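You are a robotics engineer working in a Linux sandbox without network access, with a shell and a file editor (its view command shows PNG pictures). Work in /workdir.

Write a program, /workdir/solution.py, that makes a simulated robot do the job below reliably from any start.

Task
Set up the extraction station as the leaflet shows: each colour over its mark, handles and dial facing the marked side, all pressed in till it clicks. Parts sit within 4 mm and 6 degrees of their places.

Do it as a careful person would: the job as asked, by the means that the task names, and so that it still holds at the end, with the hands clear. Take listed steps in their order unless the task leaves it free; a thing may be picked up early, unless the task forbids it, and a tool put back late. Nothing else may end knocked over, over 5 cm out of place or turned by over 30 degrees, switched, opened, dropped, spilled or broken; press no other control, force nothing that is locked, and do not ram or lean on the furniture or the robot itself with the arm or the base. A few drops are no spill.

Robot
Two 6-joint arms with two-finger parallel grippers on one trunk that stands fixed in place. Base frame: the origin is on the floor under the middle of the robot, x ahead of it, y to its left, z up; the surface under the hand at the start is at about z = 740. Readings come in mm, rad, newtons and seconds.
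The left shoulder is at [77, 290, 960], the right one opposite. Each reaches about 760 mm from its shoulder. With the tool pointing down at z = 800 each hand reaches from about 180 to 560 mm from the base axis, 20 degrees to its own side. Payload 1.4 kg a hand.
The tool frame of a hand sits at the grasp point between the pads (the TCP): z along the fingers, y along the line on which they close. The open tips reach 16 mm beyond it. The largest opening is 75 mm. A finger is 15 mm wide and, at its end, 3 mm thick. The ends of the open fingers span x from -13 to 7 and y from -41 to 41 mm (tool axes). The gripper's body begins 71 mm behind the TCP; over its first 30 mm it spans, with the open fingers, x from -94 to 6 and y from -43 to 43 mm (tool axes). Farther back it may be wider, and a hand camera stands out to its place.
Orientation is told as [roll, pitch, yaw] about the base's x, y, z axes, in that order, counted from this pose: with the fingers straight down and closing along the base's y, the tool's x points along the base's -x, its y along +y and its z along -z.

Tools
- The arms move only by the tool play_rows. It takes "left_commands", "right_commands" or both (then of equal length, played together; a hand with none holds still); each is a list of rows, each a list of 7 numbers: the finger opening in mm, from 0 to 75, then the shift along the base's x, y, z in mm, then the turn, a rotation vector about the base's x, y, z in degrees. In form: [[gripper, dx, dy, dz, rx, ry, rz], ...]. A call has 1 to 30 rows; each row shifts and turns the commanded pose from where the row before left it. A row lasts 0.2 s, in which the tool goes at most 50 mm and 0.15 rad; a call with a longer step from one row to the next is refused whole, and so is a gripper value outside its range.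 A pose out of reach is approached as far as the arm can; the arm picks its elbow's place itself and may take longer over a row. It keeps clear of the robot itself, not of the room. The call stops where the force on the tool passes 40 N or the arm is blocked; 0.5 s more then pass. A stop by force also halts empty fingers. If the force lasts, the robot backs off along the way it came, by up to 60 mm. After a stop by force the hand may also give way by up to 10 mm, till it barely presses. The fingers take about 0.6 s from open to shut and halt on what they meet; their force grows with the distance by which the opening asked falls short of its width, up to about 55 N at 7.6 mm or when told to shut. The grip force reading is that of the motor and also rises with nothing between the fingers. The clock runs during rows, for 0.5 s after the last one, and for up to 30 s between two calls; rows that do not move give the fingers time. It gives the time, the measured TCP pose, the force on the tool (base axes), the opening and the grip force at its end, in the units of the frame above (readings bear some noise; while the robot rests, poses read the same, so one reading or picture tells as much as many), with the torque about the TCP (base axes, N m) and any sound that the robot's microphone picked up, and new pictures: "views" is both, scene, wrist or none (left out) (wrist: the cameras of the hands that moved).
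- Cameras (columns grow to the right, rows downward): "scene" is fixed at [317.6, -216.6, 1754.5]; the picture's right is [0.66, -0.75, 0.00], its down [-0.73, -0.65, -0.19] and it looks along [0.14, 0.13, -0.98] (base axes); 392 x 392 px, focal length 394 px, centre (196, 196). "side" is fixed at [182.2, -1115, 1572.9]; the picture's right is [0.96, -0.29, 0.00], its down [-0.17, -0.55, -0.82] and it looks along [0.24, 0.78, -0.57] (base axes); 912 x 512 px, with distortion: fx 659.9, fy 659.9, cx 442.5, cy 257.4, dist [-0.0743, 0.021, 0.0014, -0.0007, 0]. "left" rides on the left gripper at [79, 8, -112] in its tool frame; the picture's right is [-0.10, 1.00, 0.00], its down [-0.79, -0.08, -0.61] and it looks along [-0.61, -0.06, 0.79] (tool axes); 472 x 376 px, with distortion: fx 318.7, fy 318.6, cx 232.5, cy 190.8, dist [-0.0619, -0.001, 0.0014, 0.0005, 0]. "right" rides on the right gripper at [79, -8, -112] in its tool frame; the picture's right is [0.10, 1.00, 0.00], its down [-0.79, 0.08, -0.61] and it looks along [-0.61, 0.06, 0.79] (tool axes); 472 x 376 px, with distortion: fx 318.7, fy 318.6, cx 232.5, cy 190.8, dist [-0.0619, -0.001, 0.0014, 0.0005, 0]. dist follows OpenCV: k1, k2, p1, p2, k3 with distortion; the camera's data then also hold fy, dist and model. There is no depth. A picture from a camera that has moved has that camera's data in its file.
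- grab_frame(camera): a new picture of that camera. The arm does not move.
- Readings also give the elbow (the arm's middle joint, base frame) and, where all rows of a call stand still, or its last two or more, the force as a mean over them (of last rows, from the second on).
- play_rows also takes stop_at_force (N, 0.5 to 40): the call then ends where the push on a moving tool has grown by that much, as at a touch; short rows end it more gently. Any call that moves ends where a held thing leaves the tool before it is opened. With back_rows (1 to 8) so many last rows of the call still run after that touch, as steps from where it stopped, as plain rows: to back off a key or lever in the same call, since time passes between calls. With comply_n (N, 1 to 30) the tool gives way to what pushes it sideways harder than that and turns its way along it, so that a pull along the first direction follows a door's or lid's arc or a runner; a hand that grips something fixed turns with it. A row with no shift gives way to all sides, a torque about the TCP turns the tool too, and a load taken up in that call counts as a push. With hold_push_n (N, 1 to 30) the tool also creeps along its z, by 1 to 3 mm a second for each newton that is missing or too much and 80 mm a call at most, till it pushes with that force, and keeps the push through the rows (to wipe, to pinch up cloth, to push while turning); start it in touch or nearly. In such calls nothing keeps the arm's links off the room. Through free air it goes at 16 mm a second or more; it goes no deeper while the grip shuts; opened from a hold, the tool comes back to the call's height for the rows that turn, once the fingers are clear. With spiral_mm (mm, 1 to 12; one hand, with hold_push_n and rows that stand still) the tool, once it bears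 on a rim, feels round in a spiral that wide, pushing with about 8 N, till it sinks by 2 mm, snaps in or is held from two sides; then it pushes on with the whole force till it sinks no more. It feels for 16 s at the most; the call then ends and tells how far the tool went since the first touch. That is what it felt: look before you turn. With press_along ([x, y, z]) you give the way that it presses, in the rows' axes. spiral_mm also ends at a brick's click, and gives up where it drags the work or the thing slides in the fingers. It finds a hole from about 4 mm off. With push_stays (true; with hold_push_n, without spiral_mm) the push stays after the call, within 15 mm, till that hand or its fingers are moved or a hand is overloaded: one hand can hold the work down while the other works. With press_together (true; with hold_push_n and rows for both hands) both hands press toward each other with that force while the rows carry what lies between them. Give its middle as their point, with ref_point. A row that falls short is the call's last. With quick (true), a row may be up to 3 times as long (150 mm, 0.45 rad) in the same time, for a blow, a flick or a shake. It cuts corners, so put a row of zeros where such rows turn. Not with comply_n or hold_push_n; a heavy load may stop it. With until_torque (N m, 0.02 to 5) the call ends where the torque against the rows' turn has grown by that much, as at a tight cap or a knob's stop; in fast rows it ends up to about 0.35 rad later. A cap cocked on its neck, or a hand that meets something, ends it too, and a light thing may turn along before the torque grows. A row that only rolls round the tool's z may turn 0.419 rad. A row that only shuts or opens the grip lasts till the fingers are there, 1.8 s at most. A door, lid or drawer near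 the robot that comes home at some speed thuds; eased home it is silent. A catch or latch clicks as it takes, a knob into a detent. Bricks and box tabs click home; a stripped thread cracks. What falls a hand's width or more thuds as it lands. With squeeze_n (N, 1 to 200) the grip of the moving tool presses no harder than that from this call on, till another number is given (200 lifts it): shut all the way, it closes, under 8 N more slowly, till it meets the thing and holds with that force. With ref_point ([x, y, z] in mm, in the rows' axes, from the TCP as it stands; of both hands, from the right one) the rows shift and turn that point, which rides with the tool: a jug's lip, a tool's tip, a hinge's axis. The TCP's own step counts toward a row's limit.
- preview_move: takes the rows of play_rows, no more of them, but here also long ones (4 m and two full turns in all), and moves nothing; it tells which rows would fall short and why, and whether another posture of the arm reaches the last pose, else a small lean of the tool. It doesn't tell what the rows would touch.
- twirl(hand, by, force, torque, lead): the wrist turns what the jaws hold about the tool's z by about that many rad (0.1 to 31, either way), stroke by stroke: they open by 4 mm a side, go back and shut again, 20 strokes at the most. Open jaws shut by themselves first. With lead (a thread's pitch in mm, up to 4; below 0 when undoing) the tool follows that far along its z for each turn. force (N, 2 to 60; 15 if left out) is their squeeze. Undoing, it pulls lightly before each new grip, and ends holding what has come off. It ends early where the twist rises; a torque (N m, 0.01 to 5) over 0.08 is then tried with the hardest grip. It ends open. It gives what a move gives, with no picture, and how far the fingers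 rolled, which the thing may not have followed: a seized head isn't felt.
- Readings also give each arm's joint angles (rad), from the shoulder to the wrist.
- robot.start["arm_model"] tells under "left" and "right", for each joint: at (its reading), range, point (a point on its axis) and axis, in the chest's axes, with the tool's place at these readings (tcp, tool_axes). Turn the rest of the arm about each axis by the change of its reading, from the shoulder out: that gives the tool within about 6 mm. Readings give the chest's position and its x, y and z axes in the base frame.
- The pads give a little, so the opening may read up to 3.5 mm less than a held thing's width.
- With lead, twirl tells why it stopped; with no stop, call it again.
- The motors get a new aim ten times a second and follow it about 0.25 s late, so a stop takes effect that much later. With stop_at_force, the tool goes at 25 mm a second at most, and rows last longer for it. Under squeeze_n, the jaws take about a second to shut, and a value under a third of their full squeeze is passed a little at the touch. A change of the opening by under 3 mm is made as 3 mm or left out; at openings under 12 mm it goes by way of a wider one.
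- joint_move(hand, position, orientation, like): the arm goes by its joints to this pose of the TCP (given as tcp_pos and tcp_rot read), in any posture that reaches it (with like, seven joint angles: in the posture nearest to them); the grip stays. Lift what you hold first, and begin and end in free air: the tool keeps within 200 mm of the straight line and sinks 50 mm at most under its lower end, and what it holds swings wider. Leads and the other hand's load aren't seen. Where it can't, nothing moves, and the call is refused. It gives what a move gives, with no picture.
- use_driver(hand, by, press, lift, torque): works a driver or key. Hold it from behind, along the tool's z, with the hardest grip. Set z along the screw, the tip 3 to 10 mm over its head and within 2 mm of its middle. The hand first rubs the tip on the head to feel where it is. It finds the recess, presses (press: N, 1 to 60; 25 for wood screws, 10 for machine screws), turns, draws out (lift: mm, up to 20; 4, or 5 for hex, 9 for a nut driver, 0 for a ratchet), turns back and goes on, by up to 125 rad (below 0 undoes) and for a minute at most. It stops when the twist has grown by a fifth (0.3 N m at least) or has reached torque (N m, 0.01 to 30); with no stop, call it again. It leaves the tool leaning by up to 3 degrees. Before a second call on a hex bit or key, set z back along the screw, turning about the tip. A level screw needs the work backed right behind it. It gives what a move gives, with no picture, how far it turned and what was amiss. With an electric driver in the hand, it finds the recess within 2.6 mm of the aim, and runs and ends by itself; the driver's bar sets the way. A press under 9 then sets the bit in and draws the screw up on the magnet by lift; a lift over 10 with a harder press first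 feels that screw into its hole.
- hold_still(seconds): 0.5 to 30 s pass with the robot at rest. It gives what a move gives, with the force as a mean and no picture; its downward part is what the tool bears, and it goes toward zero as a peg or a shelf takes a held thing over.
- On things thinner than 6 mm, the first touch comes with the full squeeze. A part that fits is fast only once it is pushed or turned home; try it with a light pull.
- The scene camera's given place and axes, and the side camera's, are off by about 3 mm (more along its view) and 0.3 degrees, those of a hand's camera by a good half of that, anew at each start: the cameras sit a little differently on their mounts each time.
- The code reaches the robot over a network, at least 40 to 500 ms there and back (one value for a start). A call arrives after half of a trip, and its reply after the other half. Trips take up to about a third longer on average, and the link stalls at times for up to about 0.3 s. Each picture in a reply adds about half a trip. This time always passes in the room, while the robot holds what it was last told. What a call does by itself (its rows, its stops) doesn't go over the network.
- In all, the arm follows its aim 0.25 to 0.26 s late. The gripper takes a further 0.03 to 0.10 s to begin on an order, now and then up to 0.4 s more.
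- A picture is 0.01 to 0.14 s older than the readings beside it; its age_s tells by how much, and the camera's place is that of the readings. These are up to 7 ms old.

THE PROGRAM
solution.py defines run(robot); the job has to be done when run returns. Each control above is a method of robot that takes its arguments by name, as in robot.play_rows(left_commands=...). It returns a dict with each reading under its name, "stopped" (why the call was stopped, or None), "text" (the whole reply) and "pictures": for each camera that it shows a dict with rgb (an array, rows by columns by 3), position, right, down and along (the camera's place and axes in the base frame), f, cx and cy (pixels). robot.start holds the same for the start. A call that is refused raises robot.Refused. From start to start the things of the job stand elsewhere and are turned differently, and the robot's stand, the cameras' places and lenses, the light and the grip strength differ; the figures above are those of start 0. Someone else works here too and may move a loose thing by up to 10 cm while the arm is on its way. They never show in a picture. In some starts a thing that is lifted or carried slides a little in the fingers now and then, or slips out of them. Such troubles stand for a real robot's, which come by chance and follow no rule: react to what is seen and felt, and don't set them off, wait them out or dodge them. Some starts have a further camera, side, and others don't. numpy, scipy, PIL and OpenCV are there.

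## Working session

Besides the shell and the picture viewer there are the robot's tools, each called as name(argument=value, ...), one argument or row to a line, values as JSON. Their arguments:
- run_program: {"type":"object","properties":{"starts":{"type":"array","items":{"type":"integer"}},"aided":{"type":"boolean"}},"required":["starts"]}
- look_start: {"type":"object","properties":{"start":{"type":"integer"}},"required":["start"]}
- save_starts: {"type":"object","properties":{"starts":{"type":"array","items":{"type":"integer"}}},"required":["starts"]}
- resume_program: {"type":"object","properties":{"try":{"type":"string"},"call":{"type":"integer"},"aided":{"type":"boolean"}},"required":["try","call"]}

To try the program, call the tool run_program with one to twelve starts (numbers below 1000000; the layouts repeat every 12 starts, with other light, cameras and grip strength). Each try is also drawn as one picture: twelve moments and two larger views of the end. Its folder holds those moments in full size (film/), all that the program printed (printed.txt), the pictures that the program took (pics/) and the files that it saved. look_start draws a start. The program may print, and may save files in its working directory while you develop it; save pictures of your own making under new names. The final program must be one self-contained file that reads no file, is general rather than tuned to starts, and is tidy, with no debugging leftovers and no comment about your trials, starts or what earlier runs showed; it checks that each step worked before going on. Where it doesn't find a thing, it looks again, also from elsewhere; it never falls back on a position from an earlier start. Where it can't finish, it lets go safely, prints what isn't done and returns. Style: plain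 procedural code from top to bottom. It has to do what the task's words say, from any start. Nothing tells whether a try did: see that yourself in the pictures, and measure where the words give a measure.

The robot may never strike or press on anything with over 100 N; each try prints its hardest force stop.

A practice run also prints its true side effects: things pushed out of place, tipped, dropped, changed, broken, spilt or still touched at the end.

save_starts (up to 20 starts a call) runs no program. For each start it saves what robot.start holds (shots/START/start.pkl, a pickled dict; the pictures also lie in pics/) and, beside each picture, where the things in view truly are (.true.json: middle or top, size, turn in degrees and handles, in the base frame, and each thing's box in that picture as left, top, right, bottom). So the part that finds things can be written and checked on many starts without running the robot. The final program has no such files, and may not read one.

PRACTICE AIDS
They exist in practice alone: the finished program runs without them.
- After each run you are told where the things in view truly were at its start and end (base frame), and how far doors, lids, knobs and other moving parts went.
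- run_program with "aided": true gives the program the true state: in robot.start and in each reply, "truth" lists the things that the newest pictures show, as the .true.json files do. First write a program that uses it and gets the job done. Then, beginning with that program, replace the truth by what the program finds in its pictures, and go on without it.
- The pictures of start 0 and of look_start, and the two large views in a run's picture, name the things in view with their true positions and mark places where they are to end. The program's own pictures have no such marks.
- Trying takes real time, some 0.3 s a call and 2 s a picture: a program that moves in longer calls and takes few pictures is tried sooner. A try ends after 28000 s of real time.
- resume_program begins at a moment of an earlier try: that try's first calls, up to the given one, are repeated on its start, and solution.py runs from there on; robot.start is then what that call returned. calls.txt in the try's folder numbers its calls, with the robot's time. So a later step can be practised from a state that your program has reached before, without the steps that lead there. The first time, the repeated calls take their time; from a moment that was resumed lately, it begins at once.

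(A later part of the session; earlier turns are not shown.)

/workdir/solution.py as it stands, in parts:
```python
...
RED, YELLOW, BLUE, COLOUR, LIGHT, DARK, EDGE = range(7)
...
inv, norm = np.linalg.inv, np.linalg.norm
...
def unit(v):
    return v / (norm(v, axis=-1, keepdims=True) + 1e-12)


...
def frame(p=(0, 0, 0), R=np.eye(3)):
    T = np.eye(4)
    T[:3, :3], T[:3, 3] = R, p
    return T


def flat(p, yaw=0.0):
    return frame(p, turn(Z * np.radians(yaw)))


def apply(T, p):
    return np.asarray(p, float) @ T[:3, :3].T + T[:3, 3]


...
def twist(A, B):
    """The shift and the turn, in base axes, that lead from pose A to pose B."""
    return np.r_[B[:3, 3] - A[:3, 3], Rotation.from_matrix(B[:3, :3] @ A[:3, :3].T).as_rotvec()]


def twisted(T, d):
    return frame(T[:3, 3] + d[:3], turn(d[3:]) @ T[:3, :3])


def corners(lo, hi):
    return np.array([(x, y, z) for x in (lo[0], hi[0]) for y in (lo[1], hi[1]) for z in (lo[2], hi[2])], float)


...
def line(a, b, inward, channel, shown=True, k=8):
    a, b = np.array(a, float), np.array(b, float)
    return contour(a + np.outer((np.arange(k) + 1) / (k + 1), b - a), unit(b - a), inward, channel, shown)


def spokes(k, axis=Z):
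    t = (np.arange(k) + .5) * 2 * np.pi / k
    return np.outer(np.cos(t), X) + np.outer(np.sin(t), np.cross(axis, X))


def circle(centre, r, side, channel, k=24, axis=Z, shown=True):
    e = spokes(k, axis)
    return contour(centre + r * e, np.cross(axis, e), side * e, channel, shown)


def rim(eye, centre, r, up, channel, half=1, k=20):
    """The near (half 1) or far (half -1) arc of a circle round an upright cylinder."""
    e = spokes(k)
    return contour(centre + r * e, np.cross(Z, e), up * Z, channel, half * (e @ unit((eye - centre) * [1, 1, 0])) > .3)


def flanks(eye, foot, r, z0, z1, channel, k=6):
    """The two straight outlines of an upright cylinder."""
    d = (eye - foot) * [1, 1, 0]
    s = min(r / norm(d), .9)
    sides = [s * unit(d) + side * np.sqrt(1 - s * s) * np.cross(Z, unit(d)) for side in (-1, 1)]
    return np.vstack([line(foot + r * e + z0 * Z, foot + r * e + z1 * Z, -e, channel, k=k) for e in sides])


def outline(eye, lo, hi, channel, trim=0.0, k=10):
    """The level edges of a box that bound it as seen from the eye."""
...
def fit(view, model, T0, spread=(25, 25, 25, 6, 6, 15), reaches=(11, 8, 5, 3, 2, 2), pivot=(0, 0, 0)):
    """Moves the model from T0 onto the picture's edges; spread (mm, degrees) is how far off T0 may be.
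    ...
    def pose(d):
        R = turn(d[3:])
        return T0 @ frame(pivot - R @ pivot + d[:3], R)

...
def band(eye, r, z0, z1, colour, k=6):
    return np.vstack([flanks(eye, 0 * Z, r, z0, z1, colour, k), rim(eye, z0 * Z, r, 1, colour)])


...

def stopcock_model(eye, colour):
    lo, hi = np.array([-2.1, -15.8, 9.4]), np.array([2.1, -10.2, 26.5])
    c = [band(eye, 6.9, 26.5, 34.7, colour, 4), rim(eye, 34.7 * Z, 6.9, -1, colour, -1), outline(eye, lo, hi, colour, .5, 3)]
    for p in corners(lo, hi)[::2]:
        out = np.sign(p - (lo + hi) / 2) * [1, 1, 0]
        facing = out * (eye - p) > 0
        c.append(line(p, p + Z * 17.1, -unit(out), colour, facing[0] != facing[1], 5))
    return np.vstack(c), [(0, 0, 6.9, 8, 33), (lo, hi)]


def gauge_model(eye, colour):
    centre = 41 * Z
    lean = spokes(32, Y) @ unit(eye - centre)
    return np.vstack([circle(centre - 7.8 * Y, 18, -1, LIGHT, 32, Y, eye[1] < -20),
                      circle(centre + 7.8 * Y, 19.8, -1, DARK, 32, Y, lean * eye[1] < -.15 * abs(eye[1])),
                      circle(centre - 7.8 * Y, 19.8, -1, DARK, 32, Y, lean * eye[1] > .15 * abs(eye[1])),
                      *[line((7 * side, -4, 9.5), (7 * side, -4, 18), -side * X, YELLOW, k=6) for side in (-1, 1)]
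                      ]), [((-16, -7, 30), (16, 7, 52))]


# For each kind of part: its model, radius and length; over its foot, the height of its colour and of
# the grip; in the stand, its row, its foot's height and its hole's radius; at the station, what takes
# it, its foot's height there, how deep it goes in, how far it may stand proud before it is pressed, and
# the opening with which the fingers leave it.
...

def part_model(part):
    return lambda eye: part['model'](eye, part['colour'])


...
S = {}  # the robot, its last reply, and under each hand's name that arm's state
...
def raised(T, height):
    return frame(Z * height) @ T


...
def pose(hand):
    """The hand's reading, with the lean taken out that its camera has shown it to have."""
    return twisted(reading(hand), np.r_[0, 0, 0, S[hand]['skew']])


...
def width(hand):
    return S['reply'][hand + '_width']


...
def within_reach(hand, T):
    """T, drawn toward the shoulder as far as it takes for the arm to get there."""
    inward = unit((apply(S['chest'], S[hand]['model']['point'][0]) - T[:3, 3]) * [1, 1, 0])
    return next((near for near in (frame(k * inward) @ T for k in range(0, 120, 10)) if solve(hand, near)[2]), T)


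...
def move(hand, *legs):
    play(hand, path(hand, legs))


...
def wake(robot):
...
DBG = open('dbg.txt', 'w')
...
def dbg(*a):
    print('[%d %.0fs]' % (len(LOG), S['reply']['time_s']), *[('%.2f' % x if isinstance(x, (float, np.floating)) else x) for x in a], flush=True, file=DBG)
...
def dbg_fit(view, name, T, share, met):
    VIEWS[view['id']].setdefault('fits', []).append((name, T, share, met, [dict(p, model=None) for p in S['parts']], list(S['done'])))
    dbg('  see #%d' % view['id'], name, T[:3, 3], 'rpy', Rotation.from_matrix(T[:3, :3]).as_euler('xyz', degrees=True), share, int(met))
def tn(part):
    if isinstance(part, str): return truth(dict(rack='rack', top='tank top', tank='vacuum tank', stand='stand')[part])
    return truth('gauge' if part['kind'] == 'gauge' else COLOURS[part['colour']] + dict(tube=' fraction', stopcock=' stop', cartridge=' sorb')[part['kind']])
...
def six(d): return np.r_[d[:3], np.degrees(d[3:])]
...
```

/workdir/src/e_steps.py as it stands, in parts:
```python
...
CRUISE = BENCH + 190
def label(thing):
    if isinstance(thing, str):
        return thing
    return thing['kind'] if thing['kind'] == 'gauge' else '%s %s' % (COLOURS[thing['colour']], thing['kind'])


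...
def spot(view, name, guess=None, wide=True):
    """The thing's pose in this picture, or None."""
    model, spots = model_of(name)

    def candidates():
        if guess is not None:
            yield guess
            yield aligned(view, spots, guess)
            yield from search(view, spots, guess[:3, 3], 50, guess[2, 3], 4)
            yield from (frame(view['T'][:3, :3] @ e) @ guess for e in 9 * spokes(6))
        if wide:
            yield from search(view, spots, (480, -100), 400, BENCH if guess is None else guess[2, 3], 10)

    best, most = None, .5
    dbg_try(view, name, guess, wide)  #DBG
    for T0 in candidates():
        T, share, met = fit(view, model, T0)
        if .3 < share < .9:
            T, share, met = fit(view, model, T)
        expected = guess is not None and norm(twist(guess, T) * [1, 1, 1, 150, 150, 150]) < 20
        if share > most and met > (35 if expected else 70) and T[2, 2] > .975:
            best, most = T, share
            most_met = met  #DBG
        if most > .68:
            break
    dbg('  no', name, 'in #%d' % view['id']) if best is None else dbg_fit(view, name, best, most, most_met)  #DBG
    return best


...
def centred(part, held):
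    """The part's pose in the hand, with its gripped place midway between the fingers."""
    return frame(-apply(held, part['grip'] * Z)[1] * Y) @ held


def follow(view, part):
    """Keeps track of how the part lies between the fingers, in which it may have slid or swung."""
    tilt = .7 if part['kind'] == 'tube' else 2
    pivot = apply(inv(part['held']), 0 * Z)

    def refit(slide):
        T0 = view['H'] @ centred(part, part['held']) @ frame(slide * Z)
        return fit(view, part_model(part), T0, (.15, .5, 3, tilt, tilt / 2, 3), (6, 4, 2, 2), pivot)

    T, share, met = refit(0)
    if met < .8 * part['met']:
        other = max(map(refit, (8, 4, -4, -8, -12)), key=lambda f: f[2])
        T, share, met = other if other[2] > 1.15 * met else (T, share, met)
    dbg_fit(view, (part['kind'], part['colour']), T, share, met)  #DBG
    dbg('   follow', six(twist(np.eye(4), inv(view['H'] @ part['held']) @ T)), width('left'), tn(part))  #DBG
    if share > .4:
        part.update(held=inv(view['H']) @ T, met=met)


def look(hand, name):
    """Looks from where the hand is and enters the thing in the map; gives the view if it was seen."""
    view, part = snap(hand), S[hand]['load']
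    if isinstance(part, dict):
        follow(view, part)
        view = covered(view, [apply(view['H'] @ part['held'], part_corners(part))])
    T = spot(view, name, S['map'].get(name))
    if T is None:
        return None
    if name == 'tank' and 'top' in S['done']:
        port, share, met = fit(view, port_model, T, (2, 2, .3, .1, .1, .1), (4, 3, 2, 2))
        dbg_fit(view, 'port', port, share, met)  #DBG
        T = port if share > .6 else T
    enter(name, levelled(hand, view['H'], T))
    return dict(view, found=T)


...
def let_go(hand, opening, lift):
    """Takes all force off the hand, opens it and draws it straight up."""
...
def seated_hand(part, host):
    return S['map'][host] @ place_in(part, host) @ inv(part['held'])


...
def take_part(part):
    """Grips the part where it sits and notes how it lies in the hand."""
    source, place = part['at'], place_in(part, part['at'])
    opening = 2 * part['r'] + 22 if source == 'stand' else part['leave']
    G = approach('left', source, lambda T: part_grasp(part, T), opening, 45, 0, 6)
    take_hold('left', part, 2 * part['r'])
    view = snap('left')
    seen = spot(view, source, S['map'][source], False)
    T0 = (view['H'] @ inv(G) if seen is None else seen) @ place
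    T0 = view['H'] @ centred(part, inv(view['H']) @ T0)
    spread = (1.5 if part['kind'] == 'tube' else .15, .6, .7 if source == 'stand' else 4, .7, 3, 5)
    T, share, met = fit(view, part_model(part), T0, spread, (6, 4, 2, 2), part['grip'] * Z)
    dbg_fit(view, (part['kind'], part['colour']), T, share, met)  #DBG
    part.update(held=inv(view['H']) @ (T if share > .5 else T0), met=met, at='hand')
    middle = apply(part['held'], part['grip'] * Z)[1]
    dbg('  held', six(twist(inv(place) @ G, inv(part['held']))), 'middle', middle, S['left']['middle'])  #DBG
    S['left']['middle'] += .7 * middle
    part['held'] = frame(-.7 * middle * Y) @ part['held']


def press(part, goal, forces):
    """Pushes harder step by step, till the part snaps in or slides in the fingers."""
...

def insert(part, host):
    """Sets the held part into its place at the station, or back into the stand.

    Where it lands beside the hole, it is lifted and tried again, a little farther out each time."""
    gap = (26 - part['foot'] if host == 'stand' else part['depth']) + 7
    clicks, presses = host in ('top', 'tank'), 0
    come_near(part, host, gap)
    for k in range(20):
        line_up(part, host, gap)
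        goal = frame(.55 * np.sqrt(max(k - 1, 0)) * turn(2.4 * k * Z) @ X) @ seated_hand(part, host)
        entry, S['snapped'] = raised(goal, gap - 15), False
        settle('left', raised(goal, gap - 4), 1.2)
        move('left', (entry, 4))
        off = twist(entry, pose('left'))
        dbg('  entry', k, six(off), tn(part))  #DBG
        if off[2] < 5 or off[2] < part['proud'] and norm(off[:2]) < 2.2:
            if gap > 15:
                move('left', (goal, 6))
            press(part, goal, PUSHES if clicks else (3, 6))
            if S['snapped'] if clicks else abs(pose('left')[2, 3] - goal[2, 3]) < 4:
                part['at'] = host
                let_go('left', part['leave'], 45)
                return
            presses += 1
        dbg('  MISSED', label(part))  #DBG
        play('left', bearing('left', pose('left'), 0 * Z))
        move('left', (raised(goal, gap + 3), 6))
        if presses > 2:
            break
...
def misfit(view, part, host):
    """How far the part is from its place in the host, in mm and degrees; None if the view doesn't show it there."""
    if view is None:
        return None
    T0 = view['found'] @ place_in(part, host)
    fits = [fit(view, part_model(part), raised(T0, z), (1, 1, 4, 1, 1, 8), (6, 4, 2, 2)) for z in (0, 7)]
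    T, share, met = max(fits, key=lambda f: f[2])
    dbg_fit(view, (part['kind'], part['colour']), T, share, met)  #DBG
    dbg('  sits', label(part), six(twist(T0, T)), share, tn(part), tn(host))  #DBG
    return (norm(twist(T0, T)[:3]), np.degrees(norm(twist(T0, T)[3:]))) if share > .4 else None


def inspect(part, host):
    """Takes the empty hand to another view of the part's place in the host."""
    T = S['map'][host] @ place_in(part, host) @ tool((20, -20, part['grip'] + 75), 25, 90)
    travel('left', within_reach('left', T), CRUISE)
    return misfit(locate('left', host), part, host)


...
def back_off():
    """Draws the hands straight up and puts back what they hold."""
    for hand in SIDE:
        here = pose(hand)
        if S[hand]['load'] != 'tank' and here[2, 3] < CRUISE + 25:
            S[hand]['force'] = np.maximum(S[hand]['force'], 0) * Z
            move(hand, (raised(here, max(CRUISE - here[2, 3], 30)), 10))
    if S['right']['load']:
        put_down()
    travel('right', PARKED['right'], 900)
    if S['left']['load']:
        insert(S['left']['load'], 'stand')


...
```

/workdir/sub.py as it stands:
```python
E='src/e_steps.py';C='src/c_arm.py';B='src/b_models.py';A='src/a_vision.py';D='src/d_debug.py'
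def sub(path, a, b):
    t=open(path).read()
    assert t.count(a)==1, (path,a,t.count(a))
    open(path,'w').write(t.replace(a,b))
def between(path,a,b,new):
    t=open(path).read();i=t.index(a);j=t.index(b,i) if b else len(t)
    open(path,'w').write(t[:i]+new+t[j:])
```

View /workdir/v/a.png

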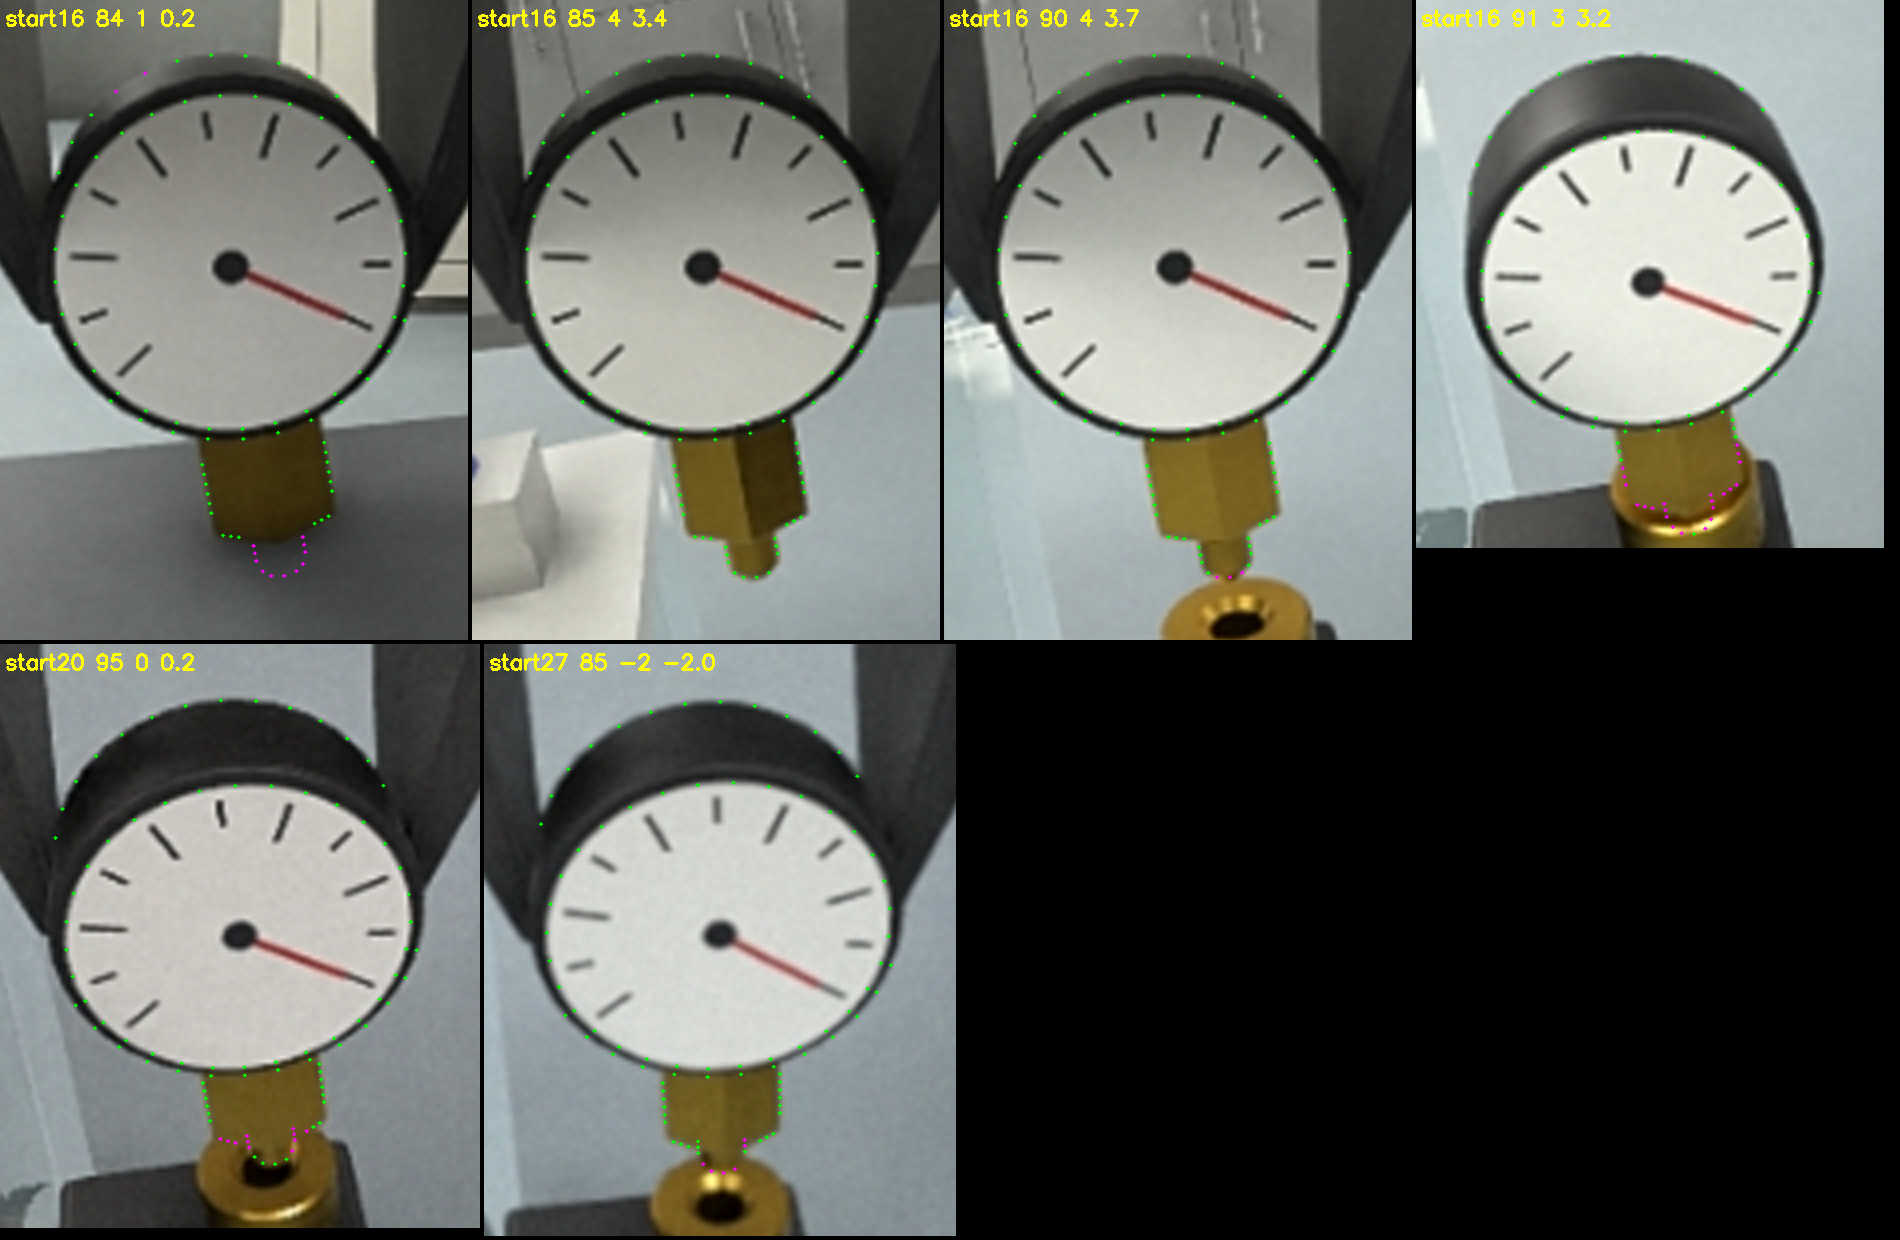

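```bash
cd /workdir; cp -r src src_v4; cat > /tmp/ed.py <<'E'
exec(open('/workdir/sub.py').read())
between(B,'def stopcock_model(eye, colour):','# For each kind of part:','''def stopcock_model(eye, colour):
    lo, hi = np.array([-2.1, -15.8, 9.4]), np.array([2.1, -10.2, 26.5])
    c = [band(eye, 6.9, 26.5, 34.7, colour, 4), rim(eye, 34.7 * Z, 6.9, -1, colour, -1), flanks(eye, 0 * Z, 7, 9, 20, EDGE, 5),
         *[line((3.85 * side, -6.5, 18), (3.85 * side, -10, 18), -side * X, colour, k=3) for side in (-1, 1)],
         outline(eye, lo, hi, colour, .5, 3)]
    for p in corners(lo, hi)[::2]:
        out = np.sign(p - (lo + hi) / 2) * [1, 1, 0]
        facing = out * (eye - p) > 0
        c.append(line(p, p + Z * (9 if out[1] < 0 else 5), -unit(out), colour, facing[0] != facing[1], 6))
    return np.vstack(c), [(0, 0, 6.9, 8, 33), (lo, hi)]


def gauge_model(eye, colour):
    centre = 41 * Z
    lean = spokes(32, Y) @ unit(eye - centre)
    return np.vstack([circle(centre - 8.5 * Y, 18, -1, LIGHT, 32, Y, eye[1] < -20),
                      circle(centre + 7.4 * Y, 19.6, -1, DARK, 32, Y, lean * eye[1] < -.15 * abs(eye[1])),
                      circle(centre - 8.5 * Y, 19.2, -1, DARK, 32, Y, lean * eye[1] > .15 * abs(eye[1])),
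                      *[line((6.9 * side, -4, 10), (6.9 * side, -4, 18), -side * X, YELLOW, k=6) for side in (-1, 1)]
                      ]), [((-16, -7, 30), (16, 7, 52))]


''')
sub(E,'''        if share > most and met > (35 if expected else 70) and T[2, 2] > .975:
            best, most = T, share
            most_met = met  #DBG
        if most > .68:
''','''        merit = share - .7 * norm(T[:2, 2]) - (0 if expected else .06)
        if merit > most and met > (35 if expected else 70) and T[2, 2] > .975:
            best, most = T, merit
            most_met = met  #DBG
        if most > .65:
''')
sub(E,'best, most = None, .5','best, most = None, .48')
between(E,'def follow(view, part):','def look(hand, name):','''def part_fit(view, part, starts, spread, pivot):
    """The best of the fits from these poses. The fingers hide nothing of a part that is between them."""
    view, spread = dict(view, free=np.ones_like(view['free'])), (*spread, 8 if part['kind'] in FACING else .1)
    return max((fit(view, part_model(part), T, spread, (6, 4, 2, 2), pivot) for T in starts), key=lambda f: f[2])


def follow(view, part):
    """Keeps track of how the part lies between the fingers, in which it may have slid, swung or turned."""
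    tilt = .7 if part['kind'] == 'tube' else 2
    T0, spread, pivot = view['H'] @ centred(part, part['held']), (.3, .5, 3, tilt, tilt / 2), apply(inv(part['held']), 0 * Z)
    T, share, met = part_fit(view, part, [T0], spread, pivot)
    if met < .8 * part['met']:
        others = [T0 @ frame(z * Z) for z in (8, 4, -4, -8, -12)] + [T0 @ flat(0 * Z, yaw) for yaw in (-15, 15)]
        other = part_fit(view, part, others, spread, pivot)
        T, share, met = other if other[2] > 1.15 * met else (T, share, met)
    dbg_fit(view, (part['kind'], part['colour']), T, share, met)  #DBG
    dbg('   follow', six(twist(np.eye(4), inv(view['H'] @ part['held']) @ T)), width('left'), tn(part))  #DBG
    if share > .4:
        part.update(held=inv(view['H']) @ T, met=met)


''')
sub(E,'''    spread = (1.5 if part['kind'] == 'tube' else .15, .6, .7 if source == 'stand' else 4, .7, 3, 5)
    T, share, met = fit(view, part_model(part), T0, spread, (6, 4, 2, 2), part['grip'] * Z)
''','''    spread = (1.5 if part['kind'] == 'tube' else .3, .6, .7 if source == 'stand' else 4, .7, 3)
    T, share, met = part_fit(view, part, [T0 @ flat(0 * Z, yaw) for yaw in turns(part)], spread, part['grip'] * Z)
''')
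sub(E,'''    fits = [fit(view, part_model(part), raised(T0, z), (1, 1, 4, 1, 1, 8), (6, 4, 2, 2)) for z in (0, 7)]
    T, share, met = max(fits, key=lambda f: f[2])
''','''    starts = [T0 @ flat(z * Z, yaw) for z in (0, 7) for yaw in turns(part)]
    T, share, met = part_fit(view, part, starts, (1, 1, 4, 1, 1), 0 * Z)
''')
sub(B,'''def part_model(part):''','''FACING = ('stopcock', 'gauge')


def turns(part):
    """The turns, in degrees, from which to look for a part's front."""
    return (0, -12, 12, -24, 24) if part['kind'] in FACING else (0,)


def part_model(part):''')
sub(E,"move(hand, (raised(here, max(CRUISE - here[2, 3], 30)), 10))","move(hand, (within_reach(hand, raised(here, max(CRUISE - here[2, 3], 30))), 10))")
E
python3 /tmp/ed.py; cat build.py; cat > src/x_turn.py <<'E'


def run(robot):
    wake(robot)
    part = [p for p in S['parts'] if label(p) == 'red stopcock'][0]
    host = 'top'
    dbg('first', misfit(look('left', host), part, host))
    dbg('inspect', inspect(part, host))
    for k in range(2):
        take_part(part)
        look('left', host)
        goal = seated_hand(part, host)
        dbg('to turn', six(twist(pose('left'), goal)), tn(part), tn('top'), tn('tank'))
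        move('left', (goal, 2))
        dbg('turned', six(twist(pose('left'), goal)), tn(part), tn('top'), tn('tank'))
        look('left', host)
        goal = seated_hand(part, host)
        dbg('to turn', six(twist(pose('left'), goal)))
        move('left', (twisted(goal, twist(pose('left'), goal) * [0, 0, 0, 0, 0, 1]), 2))
        dbg('turned', six(twist(pose('left'), goal)), tn(part), tn('top'), tn('tank'))
        part['at'] = host
        let_go('left', part['leave'], 45)
        dbg('after', misfit(look('left', host), part, host))
E
python3 build.py e_steps.py,x_turn.py runs/026_start27/state_red_stopcock.pkl; tail -12 solution.py | cut -c1-150
```

```text
import sys,re
# build.py main_file [final]
final=len(sys.argv)>2 and sys.argv[2]=='final'
fs=['src/a_vision.py','src/b_models.py','src/c_arm.py']+([] if final else ['src/d_debug.py'])+['src/'+f for f in sys.argv[1].split(',')]
t=''.join(open(f).read() for f in fs)
if not final: t=''.join(l for l in t.splitlines(True) if not l.rstrip().endswith('#FINAL'))
t=t.replace('  #FINAL','')
if final: t=''.join(l for l in t.splitlines(True) if not l.rstrip().endswith('#DBG'))
else: t+='''

_run = run
def run(robot):
    try: _run(robot)
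    finally: dbg_save()
'''
if len(sys.argv)>2 and not final:
    import base64
    t=t.replace('STATE = None','STATE = %r'%base64.b64encode(open(sys.argv[2],'rb').read()))
open('solution.py','w').write(t);compile(t,'solution.py','exec');print(len(t.splitlines()),'lines')
1430 lines
        dbg('to turn', six(twist(pose('left'), goal)))
        move('left', (twisted(goal, twist(pose('left'), goal) * [0, 0, 0, 0, 0, 1]), 2))
        dbg('turned', six(twist(pose('left'), goal)), tn(part), tn('top'), tn('tank'))
        part['at'] = host
        let_go('left', part['leave'], 45)
        dbg('after', misfit(look('left', host), part, host))


_run = run
def run(robot):
    try: _run(robot)
    finally: dbg_save()
```

resume_program(
  try="026_start27",
  call=230,
  aided=true,
)

```text
start 27: the program ran to its end; ended at 423 s after 31 calls; force stops 0; side effects: none; picture: runs/027_start27/film.png
truly, at the start (base frame, mm): vacuum tank middle [528.0, -139.0, 786.0], turned -70.0 degrees; collecting rack middle [438.0, -379.0, 780.0], turned -95.0 degrees; tank top middle [628.0, -372.0, 758.0], turned -76.0 degrees; red fraction tube middle [515.0, 99.0, 789.0], turned -85.0 degrees; yellow fraction tube middle [519.0, 55.0, 789.0], turned -85.0 degrees; blue fraction tube middle [511.0, 143.0, 789.0], turned -85.0 degrees; vacuum gauge middle [559.0, 103.0, 788.0], turned -85.0 degrees; red stopcock middle [427.0, 47.0, 775.0], turned -85.0 degrees; red sorbent cartridge middle [475.0, 51.0, 777.0], turned -85.0 degrees; yellow stopcock middle [419.0, 135.0, 775.0], turned -85.0 degrees; yellow sorbent cartridge middle [471.0, 95.0, 777.0], turned -85.0 degrees; blue stopcock middle [423.0, 91.0, 775.0], turned -85.0 degrees; blue sorbent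 cartridge middle [467.0, 139.0, 777.0], turned -85.0 degrees; knurled ring nut middle [440.0, 219.0, 765.0], turned -90.0 degrees; stator middle [430.0, 297.0, 751.0], turned -90.0 degrees; cartridge stand middle [493.0, 97.0, 753.0], turned -85.0 degrees
truly, at the end (base frame, mm): vacuum tank middle [386.0, -90.0, 786.0], turned -157.0 degrees; collecting rack middle [392.0, -88.0, 786.0], turned -157.0 degrees; tank top middle [394.0, -86.0, 838.0], turned -156.0 degrees; red fraction tube middle [437.0, -69.0, 787.0], turned -155.0 degrees; yellow fraction tube middle [392.0, -88.0, 787.0], turned -156.0 degrees; blue fraction tube middle [348.0, -107.0, 787.0], turned -157.0 degrees; vacuum gauge middle [558.0, 105.0, 788.0], turned -85.0 degrees; red stopcock middle [437.0, -62.0, 867.0], turned -165.0 degrees; red sorbent cartridge middle [474.0, 54.0, 777.0], turned -85.0 degrees; yellow stopcock middle [392.0, -82.0, 867.0], turned -156.0 degrees; yellow sorbent cartridge middle [471.0, 98.0, 777.0], turned -85.0 degrees; blue stopcock middle [348.0, -102.0, 867.0], turned -158.0 degrees; blue sorbent cartridge middle [467.0, 141.0, 777.0], turned -85.0 degrees; cartridge stand middle [493.0, 99.0, 753.0], turned -85.0 degrees; knurled ring nut middle [440.0, 219.0, 765.0], turned -90.0 degrees; waste vial middle [565.0, 250.0, 764.0], turned -90.0 degrees
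```

```bash
cd /workdir; cut -c1-230 runs/027_start27/dbg.txt
```

```text
[0 378s]   see #0 top [392.5 -95.2 827.3] rpy [   0.    -0.  -158.3] 0.80 249
[0 378s]   see #0 ('stopcock', 0) [437.5 -77.9 855.6] rpy [  -0.2    0.2 -166.8] 0.92 58
[0 378s]   sits red stopcock [ 0.4 -0.5 -0.7  0.3 -0.2 -8.5] 0.92 [([436.0, -63.0, 867.0], -165.0, 0)] [([393.0, -86.0, 838.0], -157.0, 0)]
[0 378s] first (np.float64(0.9212719714341953), np.float64(8.474130606758482))
[1 381s]   see #1 top [392.2 -94.9 825.9] rpy [  -0.    -0.2 -158.5] 0.80 262
[1 381s]   see #1 ('stopcock', 0) [437.4 -77.8 853.9] rpy [  -0.1    0.2 -166.6] 0.93 56
[1 381s]   sits red stopcock [ 0.5 -0.5 -0.8  0.2 -0.4 -8.1] 0.93 [([436.0, -63.0, 867.0], -165.0, 0)] [([393.0, -86.0, 838.0], -157.0, 0)]
[1 381s] inspect (np.float64(1.0869368091103726), np.float64(8.134084791872773))
[2 383s]   see #2 top [394.4 -93.1 826.1] rpy [   0.     0.1 -158.2] 0.79 249
[2 383s] approach top pitch 30.00 off [ 0.3 -0.1  0.6 -0.5  0.3  0.6]
[3 386s] settle left [ 0.4 -0.2  1.8  0.1  0.1  0.2] bias [ 2.6 -1.2  4.   0.1  0.2  0.2]
[4 388s]   at grasp [ 0.4  0.4 -0.6]
[5 389s] grip red stopcock 12.50 [([437.0, -62.0, 867.0], -166.0, 0)]
[5 389s]   see #3 top [393.5 -94.3 826.5] rpy [   0.1    0.1 -158.2] 0.75 217
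[5 389s]   see #3 ('stopcock', 0) [438.1 -76.9 855.3] rpy [   0.1    0.3 -166.8] 0.82 52
[5 389s]   held [ 0.  -1.5 -1.1 -0.3 -0.3  8.7] middle -0.21 1.07
[5 389s]   see #4 ('stopcock', 0) [438.5 -77.1 855.2] rpy [   0.3    0.4 -166.5] 0.85 54
[5 389s]    follow [-0.1  0.3 -0.1  0.2  0.1  0.2] 12.50 [([437.0, -62.0, 867.0], -166.0, 0)]
[5 389s]   see #4 top [393.6 -94.3 826.5] rpy [   0.1    0.1 -158.3] 0.83 194
[5 389s] to turn [-0.3  0.5  0.3  0.   0.4  8.2] [([437.0, -62.0, 867.0], -166.0, 0)] [([394.0, -86.0, 838.0], -157.0, 0)] [([386.0, -90.0, 786.0], -157.0, 0)]
[6 393s] turned [-0.1  0.9 -0.6  0.   0.4  0.9] [([437.0, -62.0, 867.0], -164.0, 0)] [([394.0, -86.0, 838.0], -156.0, 0)] [([386.0, -90.0, 786.0], -157.0, 0)]
[6 393s]   see #5 ('stopcock', 0) [438.4 -77.3 855.8] rpy [  -0.5    0.9 -165.4] 0.88 54
[6 393s]    follow [-0.2 -0.2 -0.4 -0.6  0.5 -6.1] 12.50 [([437.0, -62.0, 867.0], -164.0, 0)]
[6 393s]   see #5 top [393.4 -94.9 827.4] rpy [  -0.1    0.1 -157.3] 0.83 175
[6 393s] to turn [-0.7  0.8  0.7 -0.7  0.7  8. ]
[7 398s] turned [-0.9  0.8  0.3 -0.8  0.6 -5.9] [([437.0, -62.0, 867.0], -164.0, 0)] [([394.0, -86.0, 838.0], -156.0, 0)] [([386.0, -90.0, 786.0], -157.0, 0)]
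[10 402s]   see #6 top [393.9 -93.7 827.8] rpy [  -0.2    0.  -157.4] 0.78 230
[10 402s]   see #6 ('stopcock', 0) [438.4 -75.8 856.4] rpy [  -0.1   -0.3 -166.5] 0.93 54
[10 402s]   sits red stopcock [ 0.2 -0.4 -0.4 -0.3  0.3 -9. ] 0.93 [([437.0, -62.0, 867.0], -165.0, 0)] [([394.0, -86.0, 838.0], -156.0, 0)]
[10 402s] after (np.float64(0.5992571498282941), np.float64(9.055533458543461))
[11 404s]   see #7 top [395.2 -93.5 826.6] rpy [   0.2   -0.1 -157.4] 0.81 250
[11 404s] approach top pitch 30.00 off [-2.7  0.9 -3.5 -0.2  0.8 -0.2]
[12 407s] settle left [-0.5  1.2  0.3 -0.2  0.1  0.2] bias [ 2.2 -0.4  4.2  0.   0.3  0.3]
[13 409s]   at grasp [ 0.6  2.  -0.5]
[14 410s] grip red stopcock 12.50 [([437.0, -63.0, 867.0], -166.0, 0)]
[14 410s]   see #8 top [393.  -94.5 826.5] rpy [  -0.     0.  -158.4] 0.77 223
[14 410s]   see #8 ('stopcock', 0) [437.9 -77.2 855.3] rpy [  -0.2    0.6 -167.1] 0.84 53
[14 410s]   held [-0.2 -0.4 -0.7  0.3 -1.1  9.7] middle -0.24 0.92
[14 410s]   see #9 ('stopcock', 0) [438.  -77.2 855.2] rpy [  -0.4    0.6 -167.2] 0.87 55
[14 410s]    follow [-0.   0.1 -0.1 -0.2  0.  -0.1] 12.50 [([437.0, -63.0, 867.0], -166.0, 0)]
[14 410s]   see #9 top [393.2 -94.5 826.5] rpy [   0.     0.  -158.4] 0.82 192
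[14 410s] to turn [-0.   0.6  0.4 -0.6  0.5  8.8] [([437.0, -63.0, 867.0], -166.0, 0)] [([394.0, -86.0, 838.0], -157.0, 0)] [([386.0, -90.0, 786.0], -157.0, 0)]
[15 414s] turned [-0.5  0.7 -0.5 -0.2  0.3  0.8] [([437.0, -63.0, 867.0], -164.0, 0)] [([394.0, -86.0, 838.0], -156.0, 0)] [([386.0, -90.0, 786.0], -157.0, 0)]
[15 414s]   see #10 ('stopcock', 0) [438.5 -77.2 856.1] rpy [  -0.2    0.3 -165.4] 0.73 44
[15 414s]    follow [ 0.  -0.3 -0.2 -0.3 -0.1 -6.1] 12.50 [([437.0, -63.0, 867.0], -164.0, 0)]
[15 414s]   see #10 top [393.8 -94.8 827.5] rpy [  -0.1    0.1 -157.3] 0.82 170
[15 414s] to turn [-0.3  1.   0.8 -0.3  0.1  8. ]
[16 419s] turned [-0.8  0.8 -0.  -0.6  0.7 -5.9] [([437.0, -62.0, 867.0], -164.0, 0)] [([394.0, -86.0, 838.0], -156.0, 0)] [([386.0, -90.0, 786.0], -157.0, 0)]
[19 423s]   see #11 top [394.  -93.6 827.9] rpy [  -0.1   -0.  -157.4] 0.79 221
[19 423s]   see #11 ('stopcock', 0) [438.6 -75.5 856.5] rpy [  -0.2   -0.3 -165.8] 0.91 53
[19 423s]   sits red stopcock [ 0.2 -0.3 -0.4 -0.1  0.3 -8.4] 0.91 [([437.0, -62.0, 867.0], -165.0, 0)] [([394.0, -86.0, 838.0], -156.0, 0)]
[19 423s] after (np.float64(0.5762006021636487), np.float64(8.426838162019084))
```

```bash
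cd /workdir; cat > /tmp/ed.py <<'E'
exec(open('/workdir/sub.py').read())
sub(E,'''            if gap > 15:
                move('left', (goal, 6))
            press(''','''            if gap > 15:
                move('left', (goal, 6))
            elif clicks and part['kind'] in FACING:
                goal = faced(part, host, goal)
            press(''')
sub(E,'''def insert(part, host):''','''def faced(part, host, goal):
    """Turns the part in its hole to face the marks, which it won't do once it has snapped; gives the goal so turned."""
    if not look('left', host):
        return goal
    here, foot = pose('left'), (pose('left') @ part['held'])[:3, 3]
    yaw = twist(here, seated_hand(part, host))[5]
    dbg('  faced', np.degrees(yaw), tn(part), tn(host))  #DBG
    if abs(yaw) < .035:
        return goal
    swing = frame(foot) @ flat(0 * Z, np.degrees(yaw)) @ frame(-foot)
    move('left', (swing @ here, 3))
    return swing @ goal


def insert(part, host):''')
E
python3 /tmp/ed.py; python3 build.py e_steps.py; cat summ.py
```

```text
1423 lines
import sys,re,glob
import numpy as np
for d in sys.argv[1:]:
  for f in sorted(glob.glob('runs/%s*/dbg.txt'%d) or glob.glob('runs/%s*/printed.txt'%d)):
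    print('=====',f)
    for l in open(f):
        l=l.rstrip()
        if 'follow' in l:
            v=np.array(re.search(r'follow \[(.*?)\]',l).group(1).split(),float)
            if np.abs(v[:3]).max()>.8 or np.abs(v[3:]).max()>1.2: print(l[:200])
        elif re.search(r'\] held \[',l):
            v=np.array(re.search(r'held \[(.*?)\]',l).group(1).split(),float)
            if np.abs(v[:3]).max()>4 or np.abs(v[3:]).max()>2: print(l[:200])
        elif 'sits' in l and 'Trouble' not in l:
            v=np.array(re.search(r'\[([^\[\]]*)\] (0\.\d+|1\.00)',l).group(1).split(),float); sh=float(re.search(r'\] (0\.\d+|1\.00)',l).group(1))
            if np.abs(v[:3]).max()>2 or np.abs(v[3:]).max()>2.5 or sh<.55: print(l[:200])
        elif re.search(r'Trouble|NOT SEEN|MISSED|SLIP| no \w+ in|Not done|set up|tank goal|set down|drawn|Error|Traceback|=====|rel |fallen|lying|found',l) or ' ! ' in l and "['heard: snap']" not in l: print(l[:200])
```

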